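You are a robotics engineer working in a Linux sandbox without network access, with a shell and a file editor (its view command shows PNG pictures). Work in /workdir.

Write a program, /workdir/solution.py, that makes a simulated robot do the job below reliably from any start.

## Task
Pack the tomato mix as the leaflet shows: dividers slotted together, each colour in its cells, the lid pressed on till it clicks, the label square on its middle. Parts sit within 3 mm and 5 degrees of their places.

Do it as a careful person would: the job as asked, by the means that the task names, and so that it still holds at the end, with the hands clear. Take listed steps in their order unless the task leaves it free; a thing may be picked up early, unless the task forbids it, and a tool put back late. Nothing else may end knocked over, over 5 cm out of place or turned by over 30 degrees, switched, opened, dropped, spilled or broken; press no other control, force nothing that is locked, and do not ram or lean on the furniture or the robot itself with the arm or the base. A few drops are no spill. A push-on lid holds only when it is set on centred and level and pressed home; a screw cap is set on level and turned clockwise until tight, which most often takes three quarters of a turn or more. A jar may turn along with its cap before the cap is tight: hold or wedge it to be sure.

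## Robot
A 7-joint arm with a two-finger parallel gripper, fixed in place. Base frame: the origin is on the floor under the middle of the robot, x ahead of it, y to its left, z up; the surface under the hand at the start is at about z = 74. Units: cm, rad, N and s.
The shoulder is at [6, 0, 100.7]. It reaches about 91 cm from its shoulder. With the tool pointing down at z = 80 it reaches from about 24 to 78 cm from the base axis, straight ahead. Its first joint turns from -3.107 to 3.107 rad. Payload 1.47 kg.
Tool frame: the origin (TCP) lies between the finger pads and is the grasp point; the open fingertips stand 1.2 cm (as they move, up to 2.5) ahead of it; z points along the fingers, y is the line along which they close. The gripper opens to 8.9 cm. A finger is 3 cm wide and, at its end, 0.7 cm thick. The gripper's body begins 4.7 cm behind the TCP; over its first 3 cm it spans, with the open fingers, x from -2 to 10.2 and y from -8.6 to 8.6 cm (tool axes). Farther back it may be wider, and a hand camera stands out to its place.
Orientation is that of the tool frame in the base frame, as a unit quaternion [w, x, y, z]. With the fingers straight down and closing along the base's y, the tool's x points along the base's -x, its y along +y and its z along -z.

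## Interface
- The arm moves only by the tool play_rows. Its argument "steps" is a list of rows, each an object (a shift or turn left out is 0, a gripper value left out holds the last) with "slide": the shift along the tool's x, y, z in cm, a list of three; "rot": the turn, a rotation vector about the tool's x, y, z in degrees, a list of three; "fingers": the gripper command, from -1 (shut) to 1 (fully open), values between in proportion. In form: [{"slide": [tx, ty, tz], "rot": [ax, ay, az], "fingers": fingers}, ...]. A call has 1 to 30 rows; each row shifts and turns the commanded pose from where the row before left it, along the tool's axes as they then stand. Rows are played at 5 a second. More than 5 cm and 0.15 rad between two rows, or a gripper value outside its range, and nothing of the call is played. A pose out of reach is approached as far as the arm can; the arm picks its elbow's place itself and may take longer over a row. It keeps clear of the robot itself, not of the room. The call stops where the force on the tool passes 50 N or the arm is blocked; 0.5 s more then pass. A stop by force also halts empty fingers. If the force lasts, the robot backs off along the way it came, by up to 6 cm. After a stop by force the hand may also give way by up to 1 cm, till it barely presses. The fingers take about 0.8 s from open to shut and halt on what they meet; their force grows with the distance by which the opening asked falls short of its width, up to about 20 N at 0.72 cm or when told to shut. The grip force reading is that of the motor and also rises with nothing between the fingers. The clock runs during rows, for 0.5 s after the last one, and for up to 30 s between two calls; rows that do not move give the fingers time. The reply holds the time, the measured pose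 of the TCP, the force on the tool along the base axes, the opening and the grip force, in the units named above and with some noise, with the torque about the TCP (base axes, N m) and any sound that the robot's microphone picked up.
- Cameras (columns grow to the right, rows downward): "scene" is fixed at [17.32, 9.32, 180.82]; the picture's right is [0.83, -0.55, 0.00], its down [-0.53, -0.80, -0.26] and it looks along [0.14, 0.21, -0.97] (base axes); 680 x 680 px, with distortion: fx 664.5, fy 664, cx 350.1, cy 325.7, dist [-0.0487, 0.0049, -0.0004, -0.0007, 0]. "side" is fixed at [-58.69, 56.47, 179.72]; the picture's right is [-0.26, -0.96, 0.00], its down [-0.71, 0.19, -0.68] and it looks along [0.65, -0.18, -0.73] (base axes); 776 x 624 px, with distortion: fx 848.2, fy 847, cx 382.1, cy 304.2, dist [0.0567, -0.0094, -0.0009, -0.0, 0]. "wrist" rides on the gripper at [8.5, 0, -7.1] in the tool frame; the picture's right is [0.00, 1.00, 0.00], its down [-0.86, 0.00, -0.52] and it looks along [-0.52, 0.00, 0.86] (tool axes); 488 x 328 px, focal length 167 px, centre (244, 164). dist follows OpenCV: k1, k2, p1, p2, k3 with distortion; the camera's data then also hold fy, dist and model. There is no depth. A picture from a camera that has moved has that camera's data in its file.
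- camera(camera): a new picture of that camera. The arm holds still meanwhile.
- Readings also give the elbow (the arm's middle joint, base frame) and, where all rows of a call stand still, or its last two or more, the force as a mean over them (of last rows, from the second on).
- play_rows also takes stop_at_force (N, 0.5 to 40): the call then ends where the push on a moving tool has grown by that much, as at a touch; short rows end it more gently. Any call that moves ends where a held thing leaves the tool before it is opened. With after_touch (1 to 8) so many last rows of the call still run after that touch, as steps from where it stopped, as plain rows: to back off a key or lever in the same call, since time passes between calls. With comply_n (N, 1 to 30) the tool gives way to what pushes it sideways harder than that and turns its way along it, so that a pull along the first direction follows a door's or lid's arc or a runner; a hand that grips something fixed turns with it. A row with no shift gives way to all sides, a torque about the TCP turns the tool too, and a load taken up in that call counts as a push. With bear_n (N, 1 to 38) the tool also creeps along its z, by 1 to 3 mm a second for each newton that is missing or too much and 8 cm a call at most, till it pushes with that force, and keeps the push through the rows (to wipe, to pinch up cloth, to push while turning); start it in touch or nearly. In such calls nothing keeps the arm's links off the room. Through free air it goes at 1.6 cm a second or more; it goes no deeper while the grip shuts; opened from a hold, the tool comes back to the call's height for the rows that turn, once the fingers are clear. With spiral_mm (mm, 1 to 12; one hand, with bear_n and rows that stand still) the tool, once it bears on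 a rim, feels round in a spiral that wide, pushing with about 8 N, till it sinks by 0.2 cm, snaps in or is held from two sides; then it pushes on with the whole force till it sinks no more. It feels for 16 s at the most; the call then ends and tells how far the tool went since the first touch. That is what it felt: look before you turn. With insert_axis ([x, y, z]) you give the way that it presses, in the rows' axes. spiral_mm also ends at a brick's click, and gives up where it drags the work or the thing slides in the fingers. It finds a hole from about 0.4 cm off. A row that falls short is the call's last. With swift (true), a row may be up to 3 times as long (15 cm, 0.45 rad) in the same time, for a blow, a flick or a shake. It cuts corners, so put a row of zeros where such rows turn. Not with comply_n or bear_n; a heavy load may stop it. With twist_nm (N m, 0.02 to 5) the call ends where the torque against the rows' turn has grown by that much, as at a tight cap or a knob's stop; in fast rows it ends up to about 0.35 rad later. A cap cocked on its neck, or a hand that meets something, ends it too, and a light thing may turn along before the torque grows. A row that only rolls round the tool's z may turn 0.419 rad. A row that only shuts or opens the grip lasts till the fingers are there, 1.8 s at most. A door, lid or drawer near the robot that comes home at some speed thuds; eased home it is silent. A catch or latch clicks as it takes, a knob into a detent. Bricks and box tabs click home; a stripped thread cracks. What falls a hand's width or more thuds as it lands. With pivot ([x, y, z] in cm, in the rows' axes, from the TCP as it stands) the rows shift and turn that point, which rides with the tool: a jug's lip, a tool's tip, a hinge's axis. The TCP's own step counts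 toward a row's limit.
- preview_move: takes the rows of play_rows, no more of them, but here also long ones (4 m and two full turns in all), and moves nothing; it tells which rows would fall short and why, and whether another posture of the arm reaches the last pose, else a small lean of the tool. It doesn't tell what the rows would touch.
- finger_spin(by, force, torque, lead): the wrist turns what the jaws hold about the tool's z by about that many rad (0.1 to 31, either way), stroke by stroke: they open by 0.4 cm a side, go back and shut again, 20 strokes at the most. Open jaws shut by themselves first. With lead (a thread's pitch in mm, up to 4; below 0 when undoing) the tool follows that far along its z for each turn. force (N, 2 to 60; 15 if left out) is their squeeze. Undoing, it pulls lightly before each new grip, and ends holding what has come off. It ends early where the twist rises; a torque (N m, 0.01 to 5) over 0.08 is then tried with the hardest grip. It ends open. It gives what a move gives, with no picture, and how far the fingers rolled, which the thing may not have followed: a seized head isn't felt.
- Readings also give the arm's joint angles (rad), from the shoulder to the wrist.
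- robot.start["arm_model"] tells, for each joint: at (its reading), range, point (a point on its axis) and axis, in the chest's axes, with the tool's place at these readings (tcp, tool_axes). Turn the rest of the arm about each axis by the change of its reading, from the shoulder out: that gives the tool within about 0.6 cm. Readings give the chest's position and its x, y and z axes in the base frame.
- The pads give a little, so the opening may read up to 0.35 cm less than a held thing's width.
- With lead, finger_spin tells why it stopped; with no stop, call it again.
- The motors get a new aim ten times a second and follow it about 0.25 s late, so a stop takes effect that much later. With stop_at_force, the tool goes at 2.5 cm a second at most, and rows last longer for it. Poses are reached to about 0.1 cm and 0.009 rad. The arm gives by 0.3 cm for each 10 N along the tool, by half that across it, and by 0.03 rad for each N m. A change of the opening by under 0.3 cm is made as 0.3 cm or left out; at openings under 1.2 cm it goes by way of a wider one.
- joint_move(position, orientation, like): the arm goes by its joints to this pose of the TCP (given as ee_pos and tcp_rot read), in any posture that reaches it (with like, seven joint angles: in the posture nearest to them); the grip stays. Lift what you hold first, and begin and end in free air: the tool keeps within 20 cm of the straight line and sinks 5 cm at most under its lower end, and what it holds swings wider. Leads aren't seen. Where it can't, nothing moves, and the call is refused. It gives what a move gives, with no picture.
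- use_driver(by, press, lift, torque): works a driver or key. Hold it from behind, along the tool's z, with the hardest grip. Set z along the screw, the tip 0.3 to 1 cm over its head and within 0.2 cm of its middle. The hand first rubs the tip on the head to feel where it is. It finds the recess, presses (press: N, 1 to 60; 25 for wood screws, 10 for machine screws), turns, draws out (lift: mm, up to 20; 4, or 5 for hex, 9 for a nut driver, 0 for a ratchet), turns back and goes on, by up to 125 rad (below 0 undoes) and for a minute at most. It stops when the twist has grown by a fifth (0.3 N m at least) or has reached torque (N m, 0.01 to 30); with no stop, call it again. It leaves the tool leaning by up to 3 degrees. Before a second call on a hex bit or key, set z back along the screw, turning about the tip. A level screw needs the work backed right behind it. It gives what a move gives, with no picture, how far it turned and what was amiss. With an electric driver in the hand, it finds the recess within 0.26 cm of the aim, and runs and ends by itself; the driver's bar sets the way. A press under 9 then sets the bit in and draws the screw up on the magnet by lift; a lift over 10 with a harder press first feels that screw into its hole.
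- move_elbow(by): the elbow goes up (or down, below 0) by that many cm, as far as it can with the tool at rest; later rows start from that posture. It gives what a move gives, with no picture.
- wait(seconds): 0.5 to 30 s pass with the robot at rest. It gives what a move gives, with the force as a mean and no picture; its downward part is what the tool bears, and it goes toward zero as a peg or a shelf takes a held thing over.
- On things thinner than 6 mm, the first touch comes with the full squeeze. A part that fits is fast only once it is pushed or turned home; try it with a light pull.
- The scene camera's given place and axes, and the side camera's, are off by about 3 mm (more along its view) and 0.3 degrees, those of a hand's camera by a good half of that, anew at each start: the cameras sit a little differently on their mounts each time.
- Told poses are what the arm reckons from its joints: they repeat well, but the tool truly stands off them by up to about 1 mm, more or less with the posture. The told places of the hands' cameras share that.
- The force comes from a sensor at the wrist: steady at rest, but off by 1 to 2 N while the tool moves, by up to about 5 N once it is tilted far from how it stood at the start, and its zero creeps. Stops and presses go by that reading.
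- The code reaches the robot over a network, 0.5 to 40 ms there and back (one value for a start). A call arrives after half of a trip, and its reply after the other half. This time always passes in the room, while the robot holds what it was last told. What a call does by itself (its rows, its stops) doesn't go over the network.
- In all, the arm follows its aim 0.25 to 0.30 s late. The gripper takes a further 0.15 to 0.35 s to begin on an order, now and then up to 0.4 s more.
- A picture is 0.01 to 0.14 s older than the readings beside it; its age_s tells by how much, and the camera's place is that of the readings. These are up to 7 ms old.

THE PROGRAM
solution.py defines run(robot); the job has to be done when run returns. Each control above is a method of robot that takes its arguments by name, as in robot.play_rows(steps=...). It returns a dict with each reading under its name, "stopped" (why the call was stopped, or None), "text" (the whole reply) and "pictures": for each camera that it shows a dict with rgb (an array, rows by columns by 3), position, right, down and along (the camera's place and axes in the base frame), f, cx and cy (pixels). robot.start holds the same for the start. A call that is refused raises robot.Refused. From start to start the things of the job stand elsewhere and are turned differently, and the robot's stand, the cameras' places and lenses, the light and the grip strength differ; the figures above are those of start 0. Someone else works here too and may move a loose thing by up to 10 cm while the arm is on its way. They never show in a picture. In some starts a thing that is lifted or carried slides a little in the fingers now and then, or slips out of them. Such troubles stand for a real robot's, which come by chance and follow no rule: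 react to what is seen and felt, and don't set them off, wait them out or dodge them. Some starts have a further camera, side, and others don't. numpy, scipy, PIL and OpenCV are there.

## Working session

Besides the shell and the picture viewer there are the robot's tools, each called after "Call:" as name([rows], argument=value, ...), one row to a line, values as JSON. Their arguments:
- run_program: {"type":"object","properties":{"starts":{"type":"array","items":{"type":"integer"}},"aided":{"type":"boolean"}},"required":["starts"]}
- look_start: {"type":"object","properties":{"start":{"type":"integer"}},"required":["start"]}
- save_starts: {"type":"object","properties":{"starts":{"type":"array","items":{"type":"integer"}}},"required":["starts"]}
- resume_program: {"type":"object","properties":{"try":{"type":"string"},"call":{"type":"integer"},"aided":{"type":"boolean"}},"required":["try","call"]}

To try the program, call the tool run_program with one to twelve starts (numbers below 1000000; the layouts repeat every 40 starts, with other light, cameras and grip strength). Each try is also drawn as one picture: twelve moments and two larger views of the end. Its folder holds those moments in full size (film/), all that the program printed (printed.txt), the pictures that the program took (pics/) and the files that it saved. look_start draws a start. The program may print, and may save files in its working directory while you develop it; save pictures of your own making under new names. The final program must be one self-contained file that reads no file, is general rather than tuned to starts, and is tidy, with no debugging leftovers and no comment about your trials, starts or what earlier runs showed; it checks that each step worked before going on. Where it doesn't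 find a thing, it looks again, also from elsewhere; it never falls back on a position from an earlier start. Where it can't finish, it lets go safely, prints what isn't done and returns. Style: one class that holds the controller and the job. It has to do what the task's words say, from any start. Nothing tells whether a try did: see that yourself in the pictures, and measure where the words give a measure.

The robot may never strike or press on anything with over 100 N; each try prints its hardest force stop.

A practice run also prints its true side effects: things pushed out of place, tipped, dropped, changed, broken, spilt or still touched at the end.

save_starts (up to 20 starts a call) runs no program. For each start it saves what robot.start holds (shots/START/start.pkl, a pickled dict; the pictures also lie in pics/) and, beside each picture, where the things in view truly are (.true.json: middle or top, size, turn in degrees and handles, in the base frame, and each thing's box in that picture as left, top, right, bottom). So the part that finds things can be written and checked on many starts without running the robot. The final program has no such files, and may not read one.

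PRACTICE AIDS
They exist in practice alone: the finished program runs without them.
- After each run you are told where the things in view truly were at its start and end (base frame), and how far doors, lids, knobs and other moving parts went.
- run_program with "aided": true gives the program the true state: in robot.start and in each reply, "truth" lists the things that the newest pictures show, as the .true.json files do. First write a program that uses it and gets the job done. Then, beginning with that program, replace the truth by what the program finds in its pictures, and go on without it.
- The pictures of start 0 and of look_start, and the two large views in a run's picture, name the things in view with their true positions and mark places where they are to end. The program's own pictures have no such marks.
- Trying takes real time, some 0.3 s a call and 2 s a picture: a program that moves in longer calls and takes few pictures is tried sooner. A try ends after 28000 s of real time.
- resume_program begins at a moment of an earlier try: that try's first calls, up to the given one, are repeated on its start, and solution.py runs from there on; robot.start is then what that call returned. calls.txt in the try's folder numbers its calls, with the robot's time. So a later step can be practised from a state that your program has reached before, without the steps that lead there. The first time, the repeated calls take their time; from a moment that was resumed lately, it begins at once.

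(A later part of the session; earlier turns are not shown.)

```bash
cd /workdir && sed -n 560,1100p solution.py
```

```text
        def score(layers, box):
            blue, white = cv2.split(layers)
            ring = (box(white, 24, 14) * 336 - box(white, 20, 10) * 200) / 136
            return 2 * box(blue, 20, 10) - box(blue, 24, 14) * 1.68 + 0.5 * box(blue, 18, 8) + 0.5 * ring

        value, place, heading = self.sweep(pic, at_height(near, RIM - 1.5), radius, 13, 0.4,
                                           np.radians(np.arange(0, 180, 5)), features, score)
        return (at_height(place, RIM), heading) if value > 0.8 else None

    def fit_punnet(self, pics, guess, calibrate=False):
        """The rim's (x, y, heading); with calibrate also the wrist camera's error on its mount."""
        body = corners((-PUNNET[0] / 2, PUNNET[0] / 2), (-PUNNET[1] / 2, PUNNET[1] / 2), (0, -PUNNET[2]))

        def shape(x, pic):
            vertices = self.placed(body, x, RIM)
            if calibrate:
                local = (vertices - pic.origin) @ pic.R - x[3:6]
                vertices = pic.origin + local @ turn(x[6:]) @ pic.R.T
            return vertices

        extra = ([0.17] * 3 + [0.003] * 3) * calibrate
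        return self.fit_outline(pics, shape, [*guess] + [0] * len(extra), [1, 1, 0.1] + extra,
                                self.blue, 0.3, body[:, 2] == 0)

    def spot_leaflet(self, pic):
        """The middle and heading of the leaflet's white foot, from which it leans back."""
        width = LEAFLET[0]

        def score(white, box):
            beside = sum(box(white, 2, 3, u=k * (width / 2 + 2), v=1.5) for k in (-1, 1))
            return box(white, width, 3, v=1.5) - box(white, width, 2, v=-1.5) - 0.2 * beside

        value, foot, heading = self.sweep(
            pic, self.on_punnet(0, 23, TABLE), 15, 25, 0.5, self.punnet[2] + np.radians(np.arange(-30, 31, 2)),
            lambda rgb, seen: (rgb.min(2) > 1.5) & seen, score)
        return (foot, heading) if value > 0.3 else None

    def spot_divider(self, pic, near, radius, length, z, headings=None):
        """Place and heading of the bright top edge of a divider of that length at height z."""
        def features(rgb, seen):
            card = (rgb[..., 1] > 0.55 * rgb[..., 0]) & (self.tint(rgb) < 0.45)
            return np.clip(-self.blue(rgb), 0, 0.6) * np.where(card, 1, 0.3) * seen

        def score(warm, box):
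            thirds = [box(warm, length / 3, 0.3, u=k * length / 3) for k in (-1, 0, 1)]
            flanks = np.maximum(box(warm, length, 0.5, v=1.6), box(warm, length, 0.5, v=-1.6))
            beside = (box(warm, length, 0.2, v=0.6) + box(warm, length, 0.2, v=-0.6)) / 2
            beyond = sum(box(warm, 2, 0.3, u=k * (length / 2 + 1.2)) for k in (-1, 1))
            return (np.mean(thirds, 0) + np.min(thirds, 0)) / 2 - 0.6 * (flanks + beyond) - 0.3 * beside

        if headings is None:
            headings = np.radians(np.arange(0, 180, 2.5 if length == LONG else 4))
        value, place, heading = self.sweep(pic, at_height(near, z), radius, length / 2 + 2.5,
                                           0.15 if radius < 15 else 0.2, headings, features, score)
        return (place, heading) if value > 0.12 else None

    def fit_divider(self, pic, place, heading, length):
        """The exact middle and heading of a divider's top edge, seen from straight above it."""
        res = 0.04
        for half in (0.6, 0.35):
            rgb, seen = self.ortho(pic, place, heading, (length / 2 + 1.2, half), res)
            warm = np.clip(-self.blue(rgb), 0, None)
            v, u = ((np.arange(n) - n // 2) * res for n in warm.shape)
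            ridge = np.clip(warm - 0.5 * warm.max(0), 0, None) + 1e-6
            good = (np.abs(u) < length / 2 - 0.6) & seen[np.abs(v) < 0.2].all(0) & (warm.max(0) > 0.25)
            if good.sum() * res < 0.7 * length:
                return None
            slope, offset = np.polyfit(u[good], (v @ ridge / ridge.sum(0))[good], 1)
            place, heading = place + offset * unit(heading + QUARTER), heading + slope
        way = unit(heading) * np.sign(unit(heading) @ pic.R[:, 0])
        end = self.card_end(pic, place, way, length / 2, 1.2)
        return None if end is None else (place + way * (end - length / 2), heading)

    def card_end(self, pic, start, way, expected, reach):
        """How far from start along way the line of a divider ends in the picture."""
        s = expected + np.arange(-reach - 0.5, reach + 0.5, 0.02)
        side = np.cross(way, UP)
        points = start + s[None, :, None] * way + np.linspace(-0.25, 0.25, 11)[:, None, None] * side
        rgb, seen = self.sample(pic, self.project(pic, points).reshape(11, -1, 2))
        tint = np.clip(self.tint(cv2.blur(rgb, (1, 3))).max(0), 0, 0.25)
        drop = np.convolve(tint, np.r_[-np.ones(12), np.ones(12)] / 12, 'same')
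        drop[:25] = drop[-25:] = 0
        k = int(np.argmax(drop))
        if drop[k] < 0.08 or not seen[5, k - 10:k + 10].all():
            return None
        near = np.clip(drop[k - 12:k + 13] - 0.6 * drop[k], 0, None)
        return float(s[k - 12:k + 13] @ near / near.sum()) - 0.04

    def card_cover(self, pics, middles, axes, length):
        """For dividers with these middles and axes (along, across, up): how well each covers what shows
        as card, with none round it, and how large it looks. Its pictures need their card layer."""
        half = np.array([length, 0, DIVIDER_HEIGHT]) / 2
        inner = corners(np.linspace(-0.98, 0.98, 12), (0,), (-0.85, -0.3, 0.3, 0.85)) * half
        outer = np.r_[corners(np.linspace(-1, 1, 6), (0,), (-1.3, 1.3)) * half,
                      corners((-half[0] - 0.4, half[0] + 0.4), (0,), (-1, 0, 1))]
        points = middles[:, None] + np.r_[inner, outer] @ axes.transpose(0, 2, 1)
        cover, size = 0.0, 0.0
        for pic in pics:
            card = self.lookup(pic, pic.card, points)
            sight = middles - pic.origin
            area = np.abs(np.sum(sight * axes[..., 1], 1)) / np.linalg.norm(sight, axis=1) ** 3
            cover += area * (card[:, :len(inner)].mean(1) - 0.7 * np.maximum(card[:, len(inner):], 0).mean(1))
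            size += area
        return cover, size

    def mark_card(self, pics):
        """Adds a layer to the pictures: 1 for card, below 0 for anything else, 0 out of plain view."""
        for pic in pics:
            tint = self.tint(cv2.GaussianBlur(pic.rgb, (0, 0), 0.6))
            pic.card = np.float32(np.clip(np.minimum(tint - 0.1, 0.55 - tint) / 0.05, -0.7, 1) * pic.free)

    def fit_card(self, pics, near, length):
        """The middle and axes of a divider that lies anyhow near a point, or None."""
        def merit(middles, axes):
            cover, size = self.card_cover(pics, middles, axes, length)
            lowest = middles[:, 2] - np.abs(axes[:, 2]) @ [length / 2, 0.1, DIVIDER_HEIGHT / 2]
            return cover - size * np.maximum(TABLE - 0.1 - lowest, 0)

        middles = at_height(near, TABLE) + self.random.uniform((-14, -14, 0), (14, 14, 7), (200, 1000, 3))
        card = np.sum([self.lookup(pic, pic.card, middles) for pic in pics], 0)
        middles = np.resize(middles.reshape(-1, 3)[np.argsort(-card.ravel())[:600]], (12000, 3))
        middle, axes = self.fit_pose(merit, middles, (QUARTER, 0.6), [2, 0.7, 0.7, 0.5, 2 / length, 2 / length])
        cover, size = self.card_cover(pics, middle[None], axes[None], length)
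        return (middle, axes) if cover > 0.4 * size else None

    def top_edge_up(self, pics, middle, axes, length):
        """Turns a divider's axes so that the last points to its top edge, which its slots tell:
        the long one is slotted from the top, the short ones from the bottom."""
        slots = (-PITCH, 0, PITCH) if length == LONG else (0,)
        gaps = np.zeros(2)
        for pic, slot in product(pics, slots):
            points = middle + corners(slot + np.linspace(-0.8, 0.8, 33), (0,), (-1, -0.6, 0.6, 1)) @ axes.T
            rgb, seen = self.sample(pic, self.project(pic, points).reshape(33, 4, 2))
            tint = self.tint(rgb).reshape(33, 2, 2).mean(2)
            if seen.all():
                gaps += np.clip(np.minimum(tint[:6].mean(0), tint[-6:].mean(0)) - tint[6:-6].min(0), 0, None)
        return axes if (gaps[1] > gaps[0]) == (length == LONG) else axes * [1, -1, -1]

    @staticmethod
    def colour_of(rgb):
        hue = (rgb[..., 1] - rgb[..., 2]) / np.maximum(rgb[..., 0] - rgb[..., 2], 0.05)
        return np.array(['red', 'orange', 'yellow', 'green'])[np.digitize(hue, (0.16, 0.58, 1.12))]

    def colour_at(self, pic, place):
        return self.colour_of(np.median(self.ortho(pic, place, 0.0, (0.6, 0.6), 0.3)[0], (0, 1)))

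    @staticmethod
    def vivid(rgb):
        top = rgb[..., :2].max(-1)
        return top - rgb[..., 2] > np.maximum(0.45 * top, 0.4)

    def locate_tomatoes(self, pics, near, colour):
        """The middles of the tomatoes of one colour, each at the height at which the pictures agree on it."""
        res, heights = 0.15, np.arange(TABLE + 1.5, RIM + 2.6, 0.15)
        disc = np.float32(np.hypot(*np.mgrid[-14:15, -14:15]) * res < 2.1)
        votes = []
        for z in heights:
            views = [self.ortho(pic, at_height(near, z), 0.0, (15, 15), res) for pic in pics]
            agreed = np.all([self.vivid(rgb) & (self.colour_of(rgb) == colour) | ~seen for rgb, seen in views], 0)
            agreed &= np.sum([seen for _, seen in views], 0) >= 2
            votes.append(cv2.filter2D(np.float32(agreed), -1, disc * res ** 2))
        votes = np.array(votes)
        z, y, x = np.meshgrid(heights, *[np.arange(-100, 101) * res] * 2, indexing='ij')
        found = []
        while votes.max() > 5.0:
            k = np.unravel_index(np.argmax(votes), votes.shape)
            close = np.hypot(x - x[k], y - y[k]) < 2.8
            peak = close & (votes > 0.93 * votes[k])
            found.append(at_height(near, 0) + [x[peak].mean(), y[peak].mean(), z[peak].mean()])
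            votes[close] = 0
        return found

    def spot_tomatoes(self, pic, near, radius, z):
        """(place, colour) of each round, vivid thing of a tomato's size."""
        res = 0.15
        rgb, seen = self.ortho(pic, at_height(near, z), 0.0, (radius + 3,) * 2, res)
        vivid = np.uint8(self.vivid(rgb) & seen)
        outlines = cv2.findContours(vivid, cv2.RETR_EXTERNAL, cv2.CHAIN_APPROX_SIMPLE)[0]
        depth = cv2.distanceTransform(cv2.drawContours(vivid.copy(), outlines, -1, 1, -1), cv2.DIST_L2, 5) * res
        rows, cols = (np.mgrid[:len(rgb), :len(rgb)] - len(rgb) // 2) * res
        found = []
        while depth.max() > 1.2:
            k = np.unravel_index(np.argmax(cv2.blur(depth, (5, 5))), depth.shape)
            distance = np.hypot(rows - rows[k], cols - cols[k])
            core = (depth > depth[k] - 0.5) & (distance < 2)
            if depth[k] < 2.1 and vivid[(distance > 2.5) & (distance < 3)].mean() < 0.4:
                place = at_height(near, z) + [cols[core].mean(), rows[core].mean(), 0]
                found.append((place, self.colour_of(np.median(rgb[(distance < 1.1) & (vivid > 0)], 0))))
            depth[distance < max(2.4, depth[k] + 1)] = 0
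        return found

    def fit_tomato(self, pic, place, axes=None):
        """A tomato's exact middle: in a level plane, or along the given pair of directions."""
        axes = np.eye(3)[:2] if axes is None else np.array(axes)
        angles = np.arange(36) * np.pi / 18

        def shape(x, pic):
            middle = place + x[:2] @ axes
            sight = middle - pic.origin
            a = np.cross(sight, pic.axes[0])
            b = np.cross(sight, a)
            ring = np.outer(np.cos(angles), a / np.linalg.norm(a)) + np.outer(np.sin(angles), b / np.linalg.norm(b))
            return middle + ring * x[2] / np.sqrt(1 - x[2] ** 2 / (sight @ sight))

        def vivid(rgb):
            top = rgb[..., :2].max(-1)
            return (top - rgb[..., 2]) / (top + 0.6)

        x, share = self.fit_outline([pic], shape, [0, 0, TOMATO], [1, 1, 0.1], vivid, 0.12)
        return place + x[:2] @ axes if share > 0.5 else None

    def spot_lid(self, pic, near, radius, z, headings):
        """The clear lid shows as a rectangle a little brighter than the table round it."""
        def features(rgb, seen):
            level = np.log(np.clip(cv2.GaussianBlur(rgb.mean(2), (0, 0), 0.7), 0.3, 1.9))
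            plain = seen & (np.abs(self.tint(cv2.blur(rgb, (3, 3)))) < 0.11)
            return np.dstack([level, plain, plain & (np.abs(level) < 0.35)])

        def score(layers, box):
            level, plain, table = cv2.split(layers)
            sides = []
            for axis, sign in product((0, 1), (1, -1)):
                def moved(layer, cm):
                    return np.roll(layer, -sign * round(cm / res), 1 - axis)
                step = np.clip(moved(level, -0.45) - moved(level, 0.45), -0.1, 0.15) / 0.15
                step *= moved(table, 0.9) * moved(plain, -0.6)
                size = (0.3, LID[1]) if axis == 0 else (LID[0], 0.3)
                sides.append(moved(box(step, *size), LID[axis] / 2))
            inside = box(np.float32(level > 0.55), 13, 5)
            return (np.mean(sides, 0) + np.sort(sides, 0)[:2].mean(0)) / 2 - 0.5 * inside

        res = 0.25
        value, place, heading = self.sweep(pic, at_height(near, z + 0.4), radius, 13, res, headings, features, score)
        return (at_height(place, z), heading) if value > 0.45 else None

    def fit_lid(self, pic, place, heading):
        """The exact middle of the lid's lower edge, which is level, and its heading."""
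        body = corners((-LID[0] / 2, LID[0] / 2), (-LID[1] / 2, LID[1] / 2), (0, SKIRT))
        x, share = self.fit_outline(
            [pic], lambda x, _: self.placed(body, x, place[2]), [*place[:2], heading], [1, 1, 0.1],
            lambda rgb: np.log(np.clip(rgb.mean(-1), 0.3, 1.45)), 0.1)
        return (at_height(x, place[2]), x[2]) if share > 0.6 else None

    def lid_merit(self, pics, squeeze=1.0):
        """A function that tells how well lids at places and with axes match the thin, bright lines in the pictures.
        In the jaws the lid narrows to the share squeeze of its width."""
        def ring(inset, z):
            half = (np.array(LID[:2]) / 2 - inset) * [1, squeeze]
            return np.r_[corners(np.linspace(-0.9, 0.9, 8) * half[0], (-half[1], half[1]), (z,)),
                         corners((-half[0], half[0]), np.linspace(-0.8, 0.8, 6) * half[1], (z,))]

        def merit(places, axes):
            points = places[:, None] + wire @ axes.transpose(0, 2, 1)
            shown = sum(self.lookup(pic, line, points).mean(1) for pic, line in zip(pics, lines)) / len(pics)
            return shown - 0.05 * np.maximum(TABLE - points[..., 2].min(1), 0)

        wire, lines = np.r_[ring(0.1, SKIRT / 2), ring((LID[1] - BOSS) / 2, LID[2])], []
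        for pic in pics:
            level = np.log(np.maximum(cv2.GaussianBlur(pic.rgb.min(2), (0, 0), 0.7), 0.3))
            thin = cv2.morphologyEx(level, cv2.MORPH_TOPHAT, np.ones((5, 5), np.uint8)) > 0.1
            thin &= (np.abs(self.tint(cv2.blur(pic.rgb, (3, 3)))) < 0.15) & (pic.free > 0)
            lines.append(1 / (1 + cv2.distanceTransform(np.uint8(~thin), cv2.DIST_L2, 3) / 3))
        return merit

    def fit_fallen_lid(self, pics, near):
        """The middle of the lower edge and the axes of a lid that lies or leans anyhow near a point, or None."""
        merit = self.lid_merit(pics)
        places = at_height(near, TABLE) + self.random.uniform((-8, -8, 0), (8, 8, 5), (16000, 3))
        place, axes = self.fit_pose(merit, places, (0.6, 0.4), [2, 2, 1.5, 0.3, 0.2, 0.2])
        return (place, axes) if merit(place[None], axes[None]) > 0.65 else None

    @staticmethod
    def label_print(res):
        """The label's dotted blue band and the white next to it, with the band's middle at v = 0."""
        v, u = np.mgrid[-round(1.0 / res):round(1.0 / res) + 1, -round(2.9 / res):round(2.9 / res) + 1] * res
        rgb = np.zeros(u.shape + (3,), np.float32) + np.float32([0.7, 1.1, 1.7])
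        rgb[v > 0.82] = 2.6
        dots = (2.5, 0.6, 0.6), (2.8, 2.3, 0.6), (2.8, 1.4, 0.6), (1.6, 2.2, 0.7)
        for k, colour in enumerate(dots):
            rgb[np.hypot(u - 1.32 * (k - 1.5), v) < 0.55] = colour
        return cv2.GaussianBlur(rgb, (0, 0), max(0.08 / res, 0.6))

    def spot_label(self, pic, near, radius, z, headings):
        """The label's middle and the heading of its long side, by the row of coloured dots."""
        res = 0.2
        pattern = self.label_print(res)

        def score(rgb, _):
            rows, cols = (n // 2 for n in pattern.shape[:2])
            return np.pad(cv2.matchTemplate(rgb, pattern, cv2.TM_CCOEFF_NORMED), ((rows,), (cols,)))

        value, dots, heading = self.sweep(pic, at_height(near, z), radius + 1.2, 3.5, res, headings,
                                          lambda rgb, seen: rgb * seen[..., None], score)
        return (dots + DOTS * unit(heading + QUARTER), heading) if value > 0.6 else None

    def fit_bent_label(self, pic):
        """How far to the right of and behind its place the label's far strip lies on the lid, or None."""
        strip = corners((-LABEL / 2, LABEL / 2), (HINGE, 3 * HINGE), (0.03,))
        x, share = self.fit_outline([pic], lambda x, _: self.placed(strip + [*x, 0], self.punnet, CLOSED),
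                                    [0, 0], [0.5, 0.3], lambda rgb: rgb.min(-1), 0.3, [1, 1, 0, 1])
        return x if share > 0.6 else None

    def fit_label(self, pic, place, heading):
        """The label's exact middle and heading: where its print matches the picture best."""
        res = 0.05
        pattern = self.label_print(res)
        half = [(n // 2) * res for n in pattern.shape[1::-1]]

        def misfit(x):
            angle = heading + x[2] / 3
            rgb, seen = self.ortho(pic, place + [x[0], x[1], 0] - DOTS * unit(angle + QUARTER), angle, half, res)
            if seen.mean() < 0.3:
                return 1.0
            a, b = (c[seen] - c[seen].mean(0) for c in (rgb, pattern))
            return -np.sum(a * b) / np.sqrt(np.sum(a * a) * np.sum(b * b) + 1e-9)

        simplex = np.r_[np.zeros((1, 3)), 0.12 * np.eye(3)]
        best = minimize(misfit, np.zeros(3), method='Nelder-Mead',
                        options={'initial_simplex': simplex, 'xatol': 0.004, 'fatol': 1e-4})
        return (place + [best.x[0], best.x[1], 0], heading + best.x[2] / 3) if best.fun < -0.75 else None

    # ---------------------------------------------------------------- looking round

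    def look(self, camera='wrist'):
        self.read(self.robot.wait(seconds=0.5))
        self.aim = (self.p, self.R)
        return self.prepare(self.robot.camera(camera=camera)['pictures'][camera], camera, self.opening)

    def lookout(self, aside=0.0):
        """A high pose from which the wrist camera takes in much of the table."""
        heading = self.azimuth(self.centre) + aside
        return self.shoulder + 42 * unit(heading) + 8 * UP, hand(heading, 0.5 * unit(heading))

    def wide_views(self):
        """Pictures of the whole table: the last one from above, a fresh one, then the hand's own."""
        if self.overview is not None:
            yield self.overview
        away = self.azimuth(self.centre) - 1.4
        self.swing(self.shoulder + 33 * unit(away) + 5 * UP, hand(away))
        self.overview = self.look('scene')
        self.swing(*self.lookout())
        yield self.overview
        for aside in (0.0, -0.6, 0.6):
            self.go(self.lookout(aside))
            yield self.look()

    def find(self, spot, viewpoint, fit, size):
        """Spots a part from afar and measures it from close by.
        Gives the last picture, the part's place and its heading."""
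        outline = corners((-size[0] / 2, size[0] / 2), (-size[1] / 2, size[1] / 2), (0,))
        for wide in self.wide_views():
            for _ in range(2):
                part = spot(wide, self.on_punnet(0, 0, TABLE), 52)
                if part is None:
                    break
                self.blank(wide, self.placed(outline, [*part[0][:2], part[1]], part[0][2]))
                found = self.close_in(spot, viewpoint, fit, part)
                if found is not None:
                    return found
        raise RuntimeError('it is nowhere to be seen')

    def close_in(self, spot, viewpoint, fit, part):
        """Looks from viewpoint(place, heading), and follows the part if it has been moved."""
        for _ in range(4):
            try:
                pose = viewpoint(*part)
            except RuntimeError:
                return None
            self.travel(*pose, width=OPEN)
            pic = self.look()
            here = spot(pic, part[0], 1.5)
            exact = here and fit(pic, *here)
            if exact and apart(exact[0], part[0]) < 1.5 and abs(wrap(exact[1] - part[1], np.pi)) < 0.12:
                return (pic, *exact)
            moved = exact or spot(pic, part[0], 12)
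            if moved is None or not exact and apart(moved[0], part[0]) < 0.2:
                return None
            part = moved
        return None

    def survey(self, near):
        """Pictures from four sides of a spot, or of the nearest that is within easy reach."""
        near = at_height(near, TABLE + 2) - unit(self.azimuth(near)) * max(0, apart(near, self.shoulder) - 68)
        pics = []
        for twist in QUARTER * np.array([-1.5, -0.5, 0.5, 1.5]):
            self.travel(*self.pointing_at(near, 12.0, self.azimuth(near) + twist), width=OPEN)
            pics.append(self.look())
            self.hide_leaflet(pics[-1])
        return pics

    def search(self, spot, elsewhere):
        """Looks for a fallen part along its trail and then elsewhere. Gives what spot(pics, near) makes of it."""
        surveyed = []
        for near in self.trail[::-1] + elsewhere:
            if all(apart(near, other) > 6 for other in surveyed):
                surveyed.append(near)
                found = spot(self.survey(near), near)
                if found is not None and apart(found[0], near) > 4:
                    found = spot(self.survey(found[0]), found[0])
                if found is not None:
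                    self.trail.append(found[0])
                    return found
        return None

    def on_punnet(self, right, back, z):
        """The point so far to the right of and behind the punnet's middle."""
        heading = self.punnet[2]
        return at_height(self.punnet, z) + right * unit(heading) + back * unit(heading + QUARTER)

    def from_punnet(self, points):
        """How far points lie to the right of and behind the punnet's middle."""
        return (points - at_height(self.punnet, 0)) @ turn(UP * self.punnet[2])[:, :2]

    def hide_lookalikes(self, pic):
        """What is packed already, and the leaflet's drawings, must not pass for parts."""
        self.blank(pic, self.placed(corners((-10, 10), (-5.1, 5.1), (0, -4)), self.punnet, RIM))
        self.hide_leaflet(pic)

    def hide_leaflet(self, pic):
        if self.leaflet is not None:
            foot, heading = self.leaflet
            board = np.array([[side, up, up] for side in (-0.5, 0.5) for up in (0.04, 1)]) * LEAFLET
            self.blank(pic, foot + board @ turn(UP * heading).T)

    def find_punnet(self):
        """Measures the punnet from four sides, which also shows how the wrist camera really sits."""
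        self.mount_error = np.zeros(6)
        self.swing(*self.lookout())
        self.look()
        for wide in self.wide_views():
            found = self.spot_punnet(wide, self.centre, 40)
            if found is None:
                continue
            place = found[0]
            heading = self.easy(place, found[1] + QUARTER) - QUARTER
            pics = []
            for twist, z in ((0, 16), (QUARTER, 22), (QUARTER, 13), (np.pi, 16)):
                self.go((at_height(place, TABLE + z), hand(heading + twist)))
                pics.append(self.look())
            found = self.spot_punnet(pics[1], place, 10)
            if found is None:
                continue
            guess = [*found[0][:2], heading + wrap(found[1] - heading, np.pi)]
            x, share = self.fit_punnet(pics, self.fit_punnet(pics[1:2], guess)[0], calibrate=True)
            if share > 0.6:
                self.punnet, self.mount_error = x[:3], x[3:]
                self.leaflet = self.spot_leaflet(wide)
                return
        raise RuntimeError('the punnet is nowhere to be seen')

    def follow_punnet(self, *pics, trust=1.0):
        """The punnet has some play in its nest, so it is measured again before each placing.
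        A small change is taken over only by the share trust."""
        x, share = self.fit_punnet(pics, self.punnet)
        if share > 0.5:
            self.punnet = x if apart(x, self.punnet) > 0.4 else self.punnet + trust * (x - self.punnet)
        elif share < 0.25:
            self.punnet = None
            raise RuntimeError('the punnet is not where it was')

    # ---------------------------------------------------------------- dividers

    def divider_viewpoint(self, length, place, heading):
        """The pose that puts the wrist camera into a divider's plane, between its ends."""
        heading = self.easy(place, heading)
        back, height = (0.0, 8.4) if length == LONG else (5.0, 6.0)
        return self.in_plane(place - back * unit(heading), height, heading, place[2] + height - self.mount[2])[0]

    def take_divider(self, length):
        def spot(pic, near, radius):
            self.hide_lookalikes(pic)
            return self.spot_divider(pic, near, radius, length, RACKED)

        _, place, heading = self.find(spot, partial(self.divider_viewpoint, length),
                                      partial(self.fit_divider, length=length), (length, 2))
        heading = self.easy(place, heading)
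        self.slot = (place, heading)
        (p, R), upright = self.in_plane(place - UP * BITE[length], TIP, heading, RACKED - DIVIDER_HEIGHT + 0.4)
        self.pinch(p, R, 2.2, 0.0, (0.1, 0.6))
        self.hold(place, heading, upright)
        self.go(self.aim[0] + R @ upright[1].T @ UP * 5, step=1.5)

    def check_held_divider(self, pic, length):
        """Measures how the divider sits along the fingers by the end that the camera sees."""
        place, heading = self.held()
        way = unit(heading)
        beyond = (pic.origin - place) @ way > length / 2
        end = self.card_end(pic, place - UP * DIVIDER_HEIGHT * beyond, way, length / 2, 1.2)
        if end is None and not self.tries:
            raise RuntimeError('it does not sit right in the fingers')
        slid = 0.0 if end is None else end - length / 2 + 0.2 * beyond
        self.hold(place + way * slid * (1.0 if abs(slid) > 0.25 else 0.5), heading)

    def slot_heading(self, length):
        return self.easy(self.on_punnet(0, 0, 0), self.punnet[2] + QUARTER * (length == SHORT))

    def divider_is_in(self, length, right):
        heading, seat = self.slot_heading(length), self.on_punnet(right, 0, SEATED)
        self.travel(*self.divider_viewpoint(length, seat, heading), height=SEATED + 6, width=OPEN)
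        pic = self.look()
        self.follow_punnet(pic)
        seat = self.on_punnet(right, 0, SEATED)
        found = self.spot_divider(pic, seat, 1.0, length, SEATED, heading + np.radians([-4, -2, 0, 2, 4]))
        return found is not None and abs((found[0] - seat) @ unit(heading + QUARTER)) < 0.35

    def insert_divider(self, length, right):
        """Lowers the held divider between the punnet's ribs, feeling for them if it meets an edge."""
        heading, above = self.slot_heading(length), RIM + DIVIDER_HEIGHT
        self.travel(*self.carrying(self.on_punnet(right, 0, above + 1.5), heading), step=3.0)
        pic = self.look()
        self.follow_punnet(pic)
        self.check_held_divider(pic, length)
        heading += wrap(self.punnet[2] - heading, QUARTER)
        lowest = SEATED + 0.5 * (1 if length == SHORT else -1)
        for along, aside in ((0, 0), (-0.15, 0), (0.15, 0), (0, 0.15), (0, -0.15), (-0.3, 0), (0.3, 0)):
            top = self.on_punnet(right, 0, above + 0.4) + along * unit(heading) + aside * unit(heading + QUARTER)
            self.go(self.carrying(top, heading), step=1.0)
            self.lower(self.carrying(at_height(top, lowest), heading)[0][2])
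            if self.held()[0][2] < SEATED + 1.5:
                self.release(1.4)
                self.rise(2.2, step=1.0)
                return
            self.go(self.carrying(top, heading), step=1.0)
        raise RuntimeError('it does not go in')

    def set_divider(self, length, right):
        """Puts a divider in and presses it down, which also tells whether it is seated."""
        if not (self.tries and self.divider_is_in(length, right)):
            if not (self.tries and self.retrieve_divider(length)):
                self.take_divider(length)
            self.insert_divider(length, right)
        self.go((self.on_punnet(right, 0, SEATED + 1.8 + TIP), hand(self.slot_heading(length))), width=0.0)
        self.jaws(0.0)
        self.lower(SEATED + TIP - 0.5, step=0.3)
        if self.p[2] > SEATED + TIP + 0.3:
            raise RuntimeError('it stands too high')
        self.rise(2.0)
        if not self.divider_is_in(length, right):
            raise RuntimeError('it is not seen in its place')
        self.seated.append((length, right))
```

```bash
cd /workdir && sed -n 1100,1640p solution.py
```

```text
        self.seated.append((length, right))

    # ---------------------------------------------------------------- a divider that has fallen

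    def racked(self, middle, axes):
        """Whether a divider stands in a slot of the rack."""
        place, heading = self.slot
        along, aside, up = (middle - place) @ turn(UP * heading)
        return (axes[2, 2] > 0.95 and abs(axes[:, 1] @ unit(heading)) < 0.1 and abs(up + DIVIDER_HEIGHT / 2) < 0.5
                and abs(along) < 4 and abs(aside) < 3.5 * RACK_PITCH and abs(wrap(aside, RACK_PITCH)) < 0.6)

    def spot_fallen_divider(self, length, pics, near):
        """The middle and axes of the divider that is neither seated nor waiting in the rack, or None."""
        def body(size, top, heading):
            box = corners((-size / 2 - 0.3, size / 2 + 0.3), (-0.3, 0.3), (0.2, -DIVIDER_HEIGHT))
            return self.placed(box, [*top[:2], heading], top[2])

        self.mark_card(pics)
        others = [body(size, self.on_punnet(right, 0, SEATED), self.slot_heading(size)) for size, right in self.seated]
        place, heading = self.slot
        for k in (-3, -2, -1, 1, 2, 3):
            top = place + k * RACK_PITCH * unit(heading + QUARTER)
            cover, size = self.card_cover(pics, (top - UP * DIVIDER_HEIGHT / 2)[None], turn(UP * heading)[None], SHORT)
            if cover > 0.25 * size:
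                others.append(body(SHORT, top, heading))
        for pic, other in product(pics, others):
            self.blank(pic, other)
        self.mark_card(pics)
        found = self.fit_card(pics, near, length)
        return found and (found[0], self.top_edge_up(pics, *found, length))

    def pinch_fallen(self, middle, R, length, flat):
        """Pinches a fallen divider by its edges or its faces, wherever along it the fingers have room.
        Gives how far from its middle that is along the tool's x, or None."""
        width, squeeze, holds = (4.0, 2.7, (2.8, 3.3)) if flat else (1.8, 0.0, (0.1, 0.6))
        beyond = 0.6 if flat else 1.2 - DIVIDER_HEIGHT / 2
        offsets = (length / 2 - 0.6) * np.array([0, 0.4, -0.4, 0.9, -0.9])
        for along in np.roll(offsets, 1 - self.tries):
            p = middle + R[:, 0] * along - R[:, 2] * (self.tip(width) - beyond)
            self.travel(p - R[:, 2] * 4.5, R, height=RIM + 5, width=width)
            self.jaws(width)
            self.go(p, step=0.25, touch=3.0)
            if (p - self.p) @ R[:, 2] < 0.9 and holds[0] < self.jaws(squeeze) < holds[1]:
                self.taken_at = (self.aim[0], R, width)
                self.hold(middle, 0.0)
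                self.rise(5.0, step=1.0)
                if self.opening < holds[0]:
                    self.release(width)
                    raise RuntimeError('it slipped out of the fingers')
                return along
            self.jaws(width)
            self.go(p - R[:, 2] * 4.5)
        return None

    def drag_clear(self, middle, axes):
        """Slides a flat divider away from the nearest wall: in turn by its face and with the fingers astride it."""
        right, back = self.from_punnet(middle)
        offset = middle - min(self.punnet, self.slot[0], key=partial(apart, middle))
        if abs(right) < PUNNET[0] / 2 and abs(back) < PUNNET[1] / 2 or back < -STAND - 2:
            offset = -offset
        way, width = unit(heading_of(axes[:, 2])), 0.0 if self.tries % 2 else 4.0
        self.travel(middle + UP * (TIP + 4.5), hand(self.easy(middle, heading_of(axes[:, 0]))), width=width)
        self.jaws(width)
        self.lower(middle[2] + TIP - 1.0, force=3.0)
        rows = [{'slide': (0.25 * np.sign(way @ offset) * way @ self.R).tolist()}] * 12
        self.read(self.robot.play_rows(steps=rows, bear_n=4, comply_n=8))
        self.aim = (self.p, self.R)
        self.rise(5.0)

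    def scoop_corner(self):
        """A corner of the punnet that the hand can come at sideways: its point, and the heading into it."""
        for back, right in product((-1, 1), (1, -1)):
            apex = self.on_punnet(right * PUNNET[0] / 2, back * PUNNET[1] / 2, RIM)
            heading = self.punnet[2] + np.arctan2(-back, -right)
            if all(self.reaches(apex - unit(heading) * out + UP * up, sideways(heading, SCOOP))
                   for out, up in ((2, 1), (6, 6))):
                return apex, heading
        raise RuntimeError('no corner of the punnet is in reach')

    def scoop_divider(self, edge, heading):
        """Slips a finger under the top edge of a divider that lies level, tips it up and takes it by its faces."""
        R = sideways(heading, SCOOP)
        under = R[:, 1] * -np.sign(R[2, 1])

        def pose(inward, up, width=2.0):
            return edge + unit(heading) * inward + UP * up - R[:, 2] * TIP - under * width / 2, R

        self.travel(*pose(-2.0, 1.0), width=2.0)
        self.go(pose(-0.8, -0.95), pose(0.6, -0.95), step=0.5)
        self.go(pose(0.6, -0.5), pose(0.7, 0.15), pose(1.0, 0.85), pose(1.35, 1.2), step=0.25)
        for width in (1.3, 0.0):
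            self.go(pose(1.35, 1.2, max(width, 0.4)), width=width)
        self.rise(3.0, step=1.0)
        if not 0.1 < self.opening < 0.6:
            raise RuntimeError('the fingers missed it')
        self.hold(edge, 0.0)

    def stand_divider(self, length, along):
        """Stands the divider on the table before the punnet and takes it anew, level and by its middle."""
        top = self.on_punnet(0, -STAND, TABLE + DIVIDER_HEIGHT)
        heading = self.easy(top, self.punnet[2])
        p, R = top + UP * (TIP - BITE[length]), hand(heading)
        self.taken_at = (p, R, 1.4)
        self.travel(p + unit(heading) * along + UP * 2.5, R, step=2.0)
        self.lower(p[2] - 0.8)
        self.release(1.3)
        self.go(p, step=0.5)
        if not 0.1 < self.jaws(0.0) < 0.6:
            raise RuntimeError('the fingers missed it')
        self.hold(top, heading)
        self.rise(5.0, step=1.5)

    def turn_up_divider(self, along, top_side):
        """Lays a divider held by its edges over a corner of the punnet, where a finger gets under its top edge."""
        apex, inward = self.scoop_corner()
        edge = apex - 0.8 * unit(inward)
        R = hand(inward - QUARTER * top_side)
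        self.travel(edge + unit(inward) * DIVIDER_HEIGHT / 2 + R[:, 0] * along + UP * (TIP + 1.5), R, step=2.0)
        self.lower(RIM + TIP - 0.5, force=2.5)
        self.release(3.8)
        self.rise(3.0, step=1.0)
        self.scoop_divider(edge, inward)

    def topple_divider(self, along):
        """Lets a divider held upside down fall flat on the table."""
        R = sideways(self.punnet[2] + QUARTER, QUARTER - SCOOP)
        p = self.on_punnet(0, -STAND + 1.5, TABLE) + R[:, 0] * along - R[:, 2] * (TIP + 1.8)
        self.travel(p + UP * 1.5, R, step=2.0)
        self.lower(p[2] - 0.3, force=2.5)
        self.release(1.8)
        self.go(self.aim[0] - R[:, 2] * 2.5, step=0.5)

    def retrieve_divider(self, length):
        """Takes up a divider that has fallen, however it lies, and tells whether there was one."""
        middle = self.on_punnet(0, 0, 0)
        found = self.slot and self.search(partial(self.spot_fallen_divider, length),
                                          [(self.slot[0] + middle) / 2, middle, self.slot[0]])
        if found is None or self.racked(*found):
            return False
        middle, axes = found
        flat = abs(axes[2, 1]) > abs(axes[2, 2])
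        down = axes[:, 1 if flat else 2] * -np.sign(axes[2, 1 if flat else 2])
        x = axes[:, 0] * np.sign(axes[:, 0] @ unit(self.azimuth(middle)))
        R = hand(heading_of(x)) if flat and down[2] < -0.985 else np.column_stack([x, np.cross(down, x), down])
        along = self.pinch_fallen(middle, R, length, flat)
        if along is None:
            if flat:
                self.drag_clear(middle, axes)
            raise RuntimeError('the fingers find no room round it')
        if flat:
            self.turn_up_divider(along, np.sign(R[:, 1] @ axes[:, 2]))
        elif axes[2, 2] < 0:
            self.topple_divider(along)
            raise RuntimeError('it stood upside down')
        self.stand_divider(length, 0.0 if flat else along)
        return True

    # ---------------------------------------------------------------- tomatoes

    def lift_tomato(self, place, others):
        """Picks a tomato up, with the fingers turned to come down clear of the others and of the punnet."""
        def room(heading):
            pads = self.placed(corners((-1.3, 0, 1.3), (-3.3, 3.3), (0,)), [*place[:2], heading], 0)
            gaps = [apart(pad, other) - TOMATO for pad in pads for other in others if apart(other, place) > 2]
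            if place[2] < RIM:
                gaps += list(np.max(np.abs(self.from_punnet(pads)) - np.array(PUNNET[:2]) / 2, 1) - 0.8)
            return min(gaps + [0.6])

        heading = max(self.azimuth(place) + np.radians([0, 30, -30, 60, -60, 90]), key=room)
        self.pinch(*self.pointing_at(place - UP * 0.3, TIP, heading), 5.4, 3.03, (3.1, 3.9))
        self.hold(place, heading)
        self.rise(5.5, step=1.5)

    def take_tomato(self, colour):
        def spot(pic, near, radius):
            self.hide_lookalikes(pic)
            places = [place for place, seen in self.spot_tomatoes(pic, near, radius, IN_TRAY) if seen == colour]
            return (min(places, key=partial(apart, near)), 0.0) if places else None

        def viewpoint(place, _):
            return self.pointing_at(place - 3 * unit(self.azimuth(place)), 9.0, self.azimuth(place))

        def fit(pic, place, _):
            exact = self.fit_tomato(pic, place)
            return None if exact is None else (exact, 0.0)

        pic, place, _ = self.find(spot, viewpoint, fit, (4.4, 4.4))
        self.lift_tomato(place, [other for other, _ in self.spot_tomatoes(pic, place, 8, IN_TRAY)])

    def retrieve_tomato(self, colour):
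        """Takes up a tomato that has fallen, and tells whether there was one."""
        def cell_colour(place):
            right, back = self.from_punnet(place)
            row, column = int(np.floor(back / PITCH + 1)), int(np.floor(right / PITCH + 2))
            return PLAN[row][column] if 0 <= row < 2 and 0 <= column < 4 and place[2] < IN_CELL + 1.2 else None

        def spot(pics, near):
            places = [place for place in self.locate_tomatoes(pics, near, colour) if cell_colour(place) != colour]
            others = [other for other, _ in self.spot_tomatoes(pics[1], near, 14, IN_TRAY)]
            return (min(places, key=partial(apart, near)), others) if places else None

        found = self.search(spot, [self.on_punnet(0, 0, 0)])
        if found is None:
            return False
        place, others = found
        if cell_colour(place) is not None:
            raise RuntimeError('it lies in a wrong cell, where the fingers have no room')
        self.lift_tomato(place, others)
        return True

    def tomato_in_cell(self, colour, right, back):
        """How far to the right of and behind the cell's middle a tomato of that colour lies, or None."""
        heading = self.punnet[2] + QUARTER
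        self.travel(self.on_punnet(right, back - 5.5, CLEAR - 1), hand(heading), height=CLEAR - 3, width=OPEN)
        pic, cell = self.look(), self.on_punnet(right, back, IN_CELL)
        for place, seen in self.spot_tomatoes(pic, cell, 3, IN_CELL):
            if seen == colour and apart(place, cell) < 1.2:
                exact = self.fit_tomato(pic, place)
                return self.from_punnet(place if exact is None else exact) - [right, back]
        return None

    def centre_tomato(self, right, back, off):
        """Dips the fingertips into the cell on both sides of a tomato and closes them a little."""
        axis = np.argmax(np.abs(off))
        cell, way = self.on_punnet(right, back, SEATED - 0.3 + TIP), self.punnet[2] + QUARTER * axis
        self.travel(cell + 0.15 * np.sign(off[axis]) * unit(way) + 1.2 * UP, hand(self.easy(cell, way + QUARTER)),
                    height=RIM + 4, width=2.6)
        self.jaws(2.6)
        self.lower(cell[2], force=2.0, step=0.15)
        self.go(at_height(cell, self.aim[0][2]), step=0.1)
        self.jaws(2.25)
        self.jaws(2.6)
        self.rise(3.0, step=1.0)

    def lower_tomato(self, colour, right, back):
        """Lets the held tomato down into its cell, with the fingertips just over the cell's walls."""
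        heading = self.punnet[2] + QUARTER
        self.travel(*self.carrying(self.on_punnet(right, back, RIM + 3), heading), height=RIM + 5, step=3.0)
        pic = self.look()
        self.follow_punnet(pic, trust=0.15)
        place, held_heading = self.held()
        exact = self.fit_tomato(pic, place, self.R.T[:2])
        if exact is not None:
            if self.colour_at(pic, exact) != colour:
                raise RuntimeError('the fingers hold one of another colour')
            slid = (exact - place) @ self.R[:, 0]
            self.hold(place + self.R[:, 0] * slid * (1.0 if abs(slid) > 0.35 else 0.5), held_heading)
        p, R = self.carrying(self.on_punnet(right, back, RIM + 1.5), heading)
        self.go((p, R), step=1.0)
        wall = SEATED if abs(right) < PITCH else RIM
        tips = corners((-TIP_HALF, TIP_HALF), (-2.7, 2.7), (TIP,)) @ R.T
        self.lower(wall + 0.15 - tips[:, 2].min(), force=3.0, step=0.3)
        self.release(4.0)
        self.rise(3.0, step=1.5)

    def pack_tomato(self, row, column):
        """Puts a tomato into its cell, and centres it there if it has come to lie aside."""
        colour, right, back = PLAN[row][column], PITCH * (column - 1.5), PITCH * (row - 0.5)
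        if not self.tries or self.tomato_in_cell(colour, right, back) is None:
            if not (self.tries and self.retrieve_tomato(colour)):
                self.take_tomato(colour)
            self.lower_tomato(colour, right, back)
        for nudges in range(4):
            off = self.tomato_in_cell(colour, right, back)
            if off is None:
                raise RuntimeError('it is not seen in its cell')
            if np.linalg.norm(off) < 0.2 or nudges == 3:
                return
            self.centre_tomato(right, back, off)

    # ---------------------------------------------------------------- the lid

    def lid_grip(self, place, heading, tilt):
        """The most upright, central and square pinch of the lid's raised middle that is in reach."""
        inward = -np.sign(wrap(heading - self.azimuth(place)))
        options = product((0, 10, 20, 30, 38, 45, 50), (0, 2, 4), (0, 10, 20, 28, 35))
        for lean, offset, skew in sorted(options, key=lambda o: o[0] / 10 + 0.8 * o[1] + (o[2] / 10) ** 2):
            way, slope = heading + inward * np.radians(skew), np.sin(np.radians(lean))
            R = tilt @ hand(way, unit(way) * np.radians(lean))
            tips = place + tilt @ (slope * unit(way) - offset * unit(heading) + UP * 1.1 * (1 + slope))
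            p = tips - R[:, 2] * self.tip(BOSS)
            if self.reaches(p + UP * 3.5, R, 0.4):
                return p, R, 6.8 + 2.1 * min(1, skew / 25), lean <= 20 and not (offset or skew)
        raise RuntimeError('it is out of reach')

    def check_held_lid(self, pic):
        """Measures how far the lid has slid along the fingers. It may also have sunk in them."""
        place, heading = self.held()
        slides, axes = corners(np.linspace(-7, 7, 281), (0,), np.linspace(0, -0.9, 7)), turn(UP * heading)
        merit = self.lid_merit([pic], min(1.0, self.opening / BOSS))
        match = merit(place + slides @ axes.T, np.tile(axes, (len(slides), 1, 1)))
        shift = slides[np.argmax(match - np.abs(slides) @ [0.02, 0, 0.03]), 0]
        if abs(shift) > 0.45:
            self.hold(place + unit(heading) * shift, heading)
        return abs(shift)

    def lift_lid(self, place, heading, tilt=LEVEL):
        """Picks the lid up and tells whether the grip is square enough to press it on with."""
        heading = self.easy(place, heading)
        p, R, width, square = self.lid_grip(place, heading, tilt)
        squeeze = 4.45 if width < 7 else 4.7
        self.pinch(p, R, width, squeeze, (squeeze + 0.03, 6.5))
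        self.trail.append(place)
        self.hold(place, heading, (place + (self.aim[0] - place) @ tilt, tilt.T @ R))
        self.go(self.aim[0] + UP * 1.5, self.carrying(place + UP * 3 - unit(self.azimuth(place)), heading), step=1.0)
        return self.check_held_lid(self.look()) < 1.5 and square

    def retrieve_lid(self):
        """Takes up a lid that has fallen and lies on something, and tells whether there was one."""
        found = self.trail and self.search(self.fit_fallen_lid, [self.on_punnet(8, 5, 0), self.on_punnet(0, 0, 0)])
        if not found or found[0][2] < TABLE + 0.3:
            return False
        R = found[1] * [1, -1, -1]
        heading = unhand(R)[0]
        self.lift_lid(found[0], heading, R @ hand(heading).T)
        return True

    def rest_lid(self):
        """Lays the held lid across the punnet, from where it can be taken square."""
        heading = self.easy(self.on_punnet(0, 0, 0), self.punnet[2] + QUARTER)
        self.go(self.carrying(self.on_punnet(0, 0, RIM + 2), heading), step=3.0)
        self.lower(self.aim[0][2] - 3, force=2.5, step=0.3)
        self.lid_rest = (self.on_punnet(0, 0, RIM), heading)
        self.release(OPEN)

    def take_lid(self):
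        """Takes the lid. One that is only just in reach is rested across the punnet and taken anew."""
        def spot(pic, near, radius):
            self.hide_lookalikes(pic)
            return self.spot_lid(pic, near, radius, TABLE, np.radians(np.arange(0, 180, 4)))

        def viewpoint(place, heading):
            near = apart(place, self.shoulder) < 68
            return self.pointing_at(place, 18.0, self.easy(place, heading) if near else self.azimuth(place))

        if self.lid_rest is None:
            square = (not self.retrieve_lid()
                      and self.lift_lid(*self.find(spot, viewpoint, self.fit_lid, (LID[0] + 3, LID[1] + 3))[1:]))
            place, heading = self.held()
            right, back = self.from_punnet(place)
            self.go(self.carrying(at_height(place, RIM + 2.2) - 2 * unit(self.azimuth(place)), heading),
                    self.carrying(self.on_punnet(0.8 * right, 0.35 * back, RIM + 2.2), heading), step=3.0)
            if square:
                return
            self.rest_lid()
        place, heading = self.lid_rest
        self.travel(at_height(place, RIM + 13), hand(heading), width=OPEN)
        self.lid_rest = None
        found = self.fit_lid(self.look(), place, heading)
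        if found is None:
            raise RuntimeError('it is not seen on the punnet')
        self.lift_lid(*found)

    def close_punnet(self):
        """Lowers the lid where its wall goes down deepest over the rim, then presses till it clicks."""
        self.take_lid()
        heading = self.easy(self.on_punnet(0, 0, 0), self.punnet[2])
        self.go(self.carrying(self.on_punnet(0, 0, RIM + 2), heading), step=3.0)
        pic = self.look()
        self.follow_punnet(pic)
        self.check_held_lid(pic)
        heading += wrap(self.punnet[2] - heading, np.pi)

        def feel(right, back):
            self.go(at_height(self.aim[0], self.aim[0][2] + RIM + 0.5 - self.held()[0][2]),
                    self.carrying(self.on_punnet(right, back, RIM + 0.5), heading), step=1.0)
            if not self.lower(self.aim[0][2] - 2, force=3.0):
                self.release(6.8)
                raise RuntimeError('it is not in the fingers')
            return self.held()[0][2]

        self.sounds, heights = '', {}
        for offset in ((0, 0), (0.25, 0), (-0.25, 0), (0, 0.2), (0, -0.2), (0.5, 0), (-0.5, 0)):
            heights[offset] = feel(*offset)
            if heights[offset] < RIM - 0.3:
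                break
        else:
            feel(*min(heights, key=heights.get))
        self.go(self.aim[0] - UP * 2, step=0.1, touch=22)
        if 'snap' not in self.sounds:
            self.rise(2.5, step=1.0)
            self.rest_lid()
            raise RuntimeError('it does not click')
        self.release(6.8)
        self.rise(6.0)

    # ---------------------------------------------------------------- the label

    def label_grip(self, hinge, heading):
        """A sideways pinch of the label's free end: the pose, a pose before it and its posture."""
        best = (np.inf,)
        for skew, pitch in np.radians([(0, 20), (0, 10), (0, 30), (10, 15), (20, 10), (30, 10)]):
            R = sideways(heading + skew * np.sign(wrap(self.azimuth(hinge) - heading)), pitch)
            p = hinge - R[:, 2] * (TIP + 0.25 + TIP_HALF * np.sin(skew))
            before = p - 5 * unit(heading) + 8 * UP
            toward = self.azimuth(p - R[:, 2] * 27)
            for elbow, forearm in product((0, 0.4, 0.8, 1.2, -0.4), (0, 1.2, -1.2)):
                seed = [toward - elbow / 2, 0.4, elbow, 1.7, forearm, 0.6, -QUARTER - forearm]
                q = self.inverse(p + 0.7 * unit(toward), R, seed)
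                posture = None if q is None else self.inverse(before, R, q)
                if posture is None:
                    continue
                joints = self.forward(posture)[2]
                links = np.r_[np.linspace(joints[1], joints[3], 6), np.linspace(joints[3], joints[5], 6)]
                cost = (max(abs(elbow), 3 * elbow - 1.6) + 2 * np.abs(posture - q).max()
                        + max(0, 15 - min(apart(point, MAST) for point in links))
                        + 2 * max(0, TABLE + 8.5 - self.forward(q)[2][5, 2])
                        + 3 * max(0, 0.35 - abs(q[5])) + 2 * max(0, np.abs(q[[4, 6]]).max() - 2.3))
                if cost < best[0]:
                    best = (cost, p, R, before, posture)
            if best[0] < 3:
                break
        if len(best) == 1:
            raise RuntimeError('it is out of reach')
        return best[1:]

    def take_label(self):
        """Pinches the label's free end and peels it off. Notes the hinge at which its held part
        bends and that part's axes, both in the tool's frame."""
        def spot(pic, near, radius):
            return self.spot_label(pic, near, radius, DISPENSED, self.punnet[2] + np.radians(np.arange(-70, 71, 7)))

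        def viewpoint(place, _):
            return self.pointing_at(place, 9.0, self.azimuth(place))

        _, place, heading = self.find(spot, viewpoint, self.fit_label, (7, 5))
        way = unit(heading + QUARTER)
        hinge = place - HINGE * way + UP * 0.05
        p, R, before, posture = self.label_grip(hinge, heading + QUARTER)
        self.go(self.aim[0] + 6 * (UP - unit(self.azimuth(place))), width=2.8)
        self.swing(before, R, posture)
        found = spot(self.look(), place, 12)
        if found is None or apart(found[0], place) > 1.0:
            raise RuntimeError('it is no longer where it was')
        self.go((p - R[:, 2] * 2.5, R), step=2.0)
        self.go((p, R), step=0.6)
        self.jaws(0.0)
        dipped = turn(unit(heading) * np.arcsin(R[2, 2])) @ turn(UP * heading)
        self.label = R.T @ (hinge - p), R.T @ dipped
        for degrees in (1.5, 3.0, 5.0):
            roll = turn(way * np.radians(degrees))
            self.go((hinge + UP * 0.04 * degrees + roll @ (p - hinge), roll @ R), step=0.3)
        self.go((p + 2 * UP - 0.5 * way, R), step=0.5)
        self.go(before + 4 * UP, step=2.0)
        if spot(self.look(), place, 2) is not None:
            self.label = None
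            raise RuntimeError('it stayed on the dispenser')

    def lay_label(self, hinge, axes):
        """Lays the label's free part on the lid, rolls the held part down and slips the fingers off it."""
        def pose(back, height, pitch, width=0.0):
            R = turn(UP * self.punnet[2]) @ turn([-np.radians(pitch), 0, 0]) @ axes.T
            return self.on_punnet(right, back - HINGE - CREEP, CLOSED + height) - R @ hinge + R[:, 1] * width / 2, R

        right = 0.0
        self.swing(*pose(0, 11, 90))
        self.go(pose(1.6, 3, 65))
        self.go(pose(0.65, 1.8, 65), pose(0.1, 0.8, 70), step=0.6)
        pic = self.look()
        off, (rim, share) = self.fit_bent_label(pic), self.fit_punnet([pic], self.punnet)
        if off is not None and share > 0.3:
            right = 0.8 * (self.from_punnet(at_height(rim, 0))[0] - off[0])
        self.go(pose(0.1, 0.8, 70), step=0.3)
        self.go(pose(0, 0.2, 90), pose(0, 0.2, 100), step=0.6)
        self.go(pose(0, 0.0, 100), step=0.1)
        self.label = None
        for width in (0.6, 1.2, 1.8):
            self.go(pose(0, 0.1, 100, width), width=width)
        self.go(pose(0, -0.25, 100, 1.8), step=0.15)
        self.go(pose(0, 0.2, 100, 1.8), pose(-1.6, 0.2, 100, 1.8), step=0.3)
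        self.rise(3.0, step=1.0)

    def view_lid(self):
        """Measures the shut punnet from both ends. Gives the (x, y, heading) of the label on it, or None."""
        pics = []
        for twist in (0, np.pi):
            self.travel(self.on_punnet(0, 0, CLOSED + 10), hand(self.punnet[2] + twist), width=OPEN)
            pics.append(self.look())
        self.follow_punnet(*pics)
        middle, headings, views = self.on_punnet(0, 0, CLOSED), self.punnet[2] + np.radians(np.arange(-28, 29, 7)), []
        for pic in pics:
            found = self.spot_label(pic, middle, 4, CLOSED, headings)
            found = found and self.fit_label(pic, *found)
            if found:
                views.append([*found[0][:2], found[1]])
        return np.mean(views, 0) if views else None

    def stick_label(self):
        """Lays the label on, presses it down and tells whether it sits square on the lid's middle."""
        if self.label is None and (self.view_lid() is None or not self.tries):
            self.take_label()
        if self.label is not None:
            self.lay_label(*self.label)
        self.jaws(0.0)
        for back in (1.4, 0.0, -1.4):
            self.go((self.on_punnet(0, back, CLOSED + TIP + 0.8), hand(self.punnet[2])), step=2.0)
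            self.lower(CLOSED + TIP - 0.8, force=5.0)
            self.rise(0.8)
        label = self.view_lid()
        if label is None:
            raise RuntimeError('it is not seen on the lid')
        return bool(apart(label, self.punnet) < 0.35 and abs(label[2] - self.punnet[2]) < np.radians(5))

    # ---------------------------------------------------------------- the job

    def attempt(self, name, step):
        """Runs a step till it works, with a fresh look at the table after each mishap.
        A step returns False for a fault that no further try can mend."""
        self.trail = []
        for self.tries in range(9):
            try:
                if self.punnet is None:
                    self.find_punnet()
                return step() is not False
            except (RuntimeError, self.robot.Refused) as mishap:
                print(f'{name}: {mishap}')
            self.overview = None
            try:
                self.let_go()
            except (RuntimeError, self.robot.Refused) as mishap:
                print(f'letting go: {mishap}')
        return False

    def run(self):
        steps = [('long divider', partial(self.set_divider, LONG, 0.0))]
        steps += [(f'short divider {k + 1}', partial(self.set_divider, SHORT, PITCH * (k - 1))) for k in range(3)]
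        steps += [(f'{colour} tomato in row {row + 1}', partial(self.pack_tomato, row, column))
                  for row, colours in enumerate(PLAN) for column, colour in enumerate(colours)]
        steps += [('lid', self.close_punnet), ('label square on the lid', self.stick_label)]
        for k, (name, step) in enumerate(steps):
            if not self.attempt(name, step):
                print('Not done:', ', '.join(name for name, _ in steps[k:]))
                return
        print('The tomato mix is packed.')


def run(robot):
    Packer(robot).run()
```

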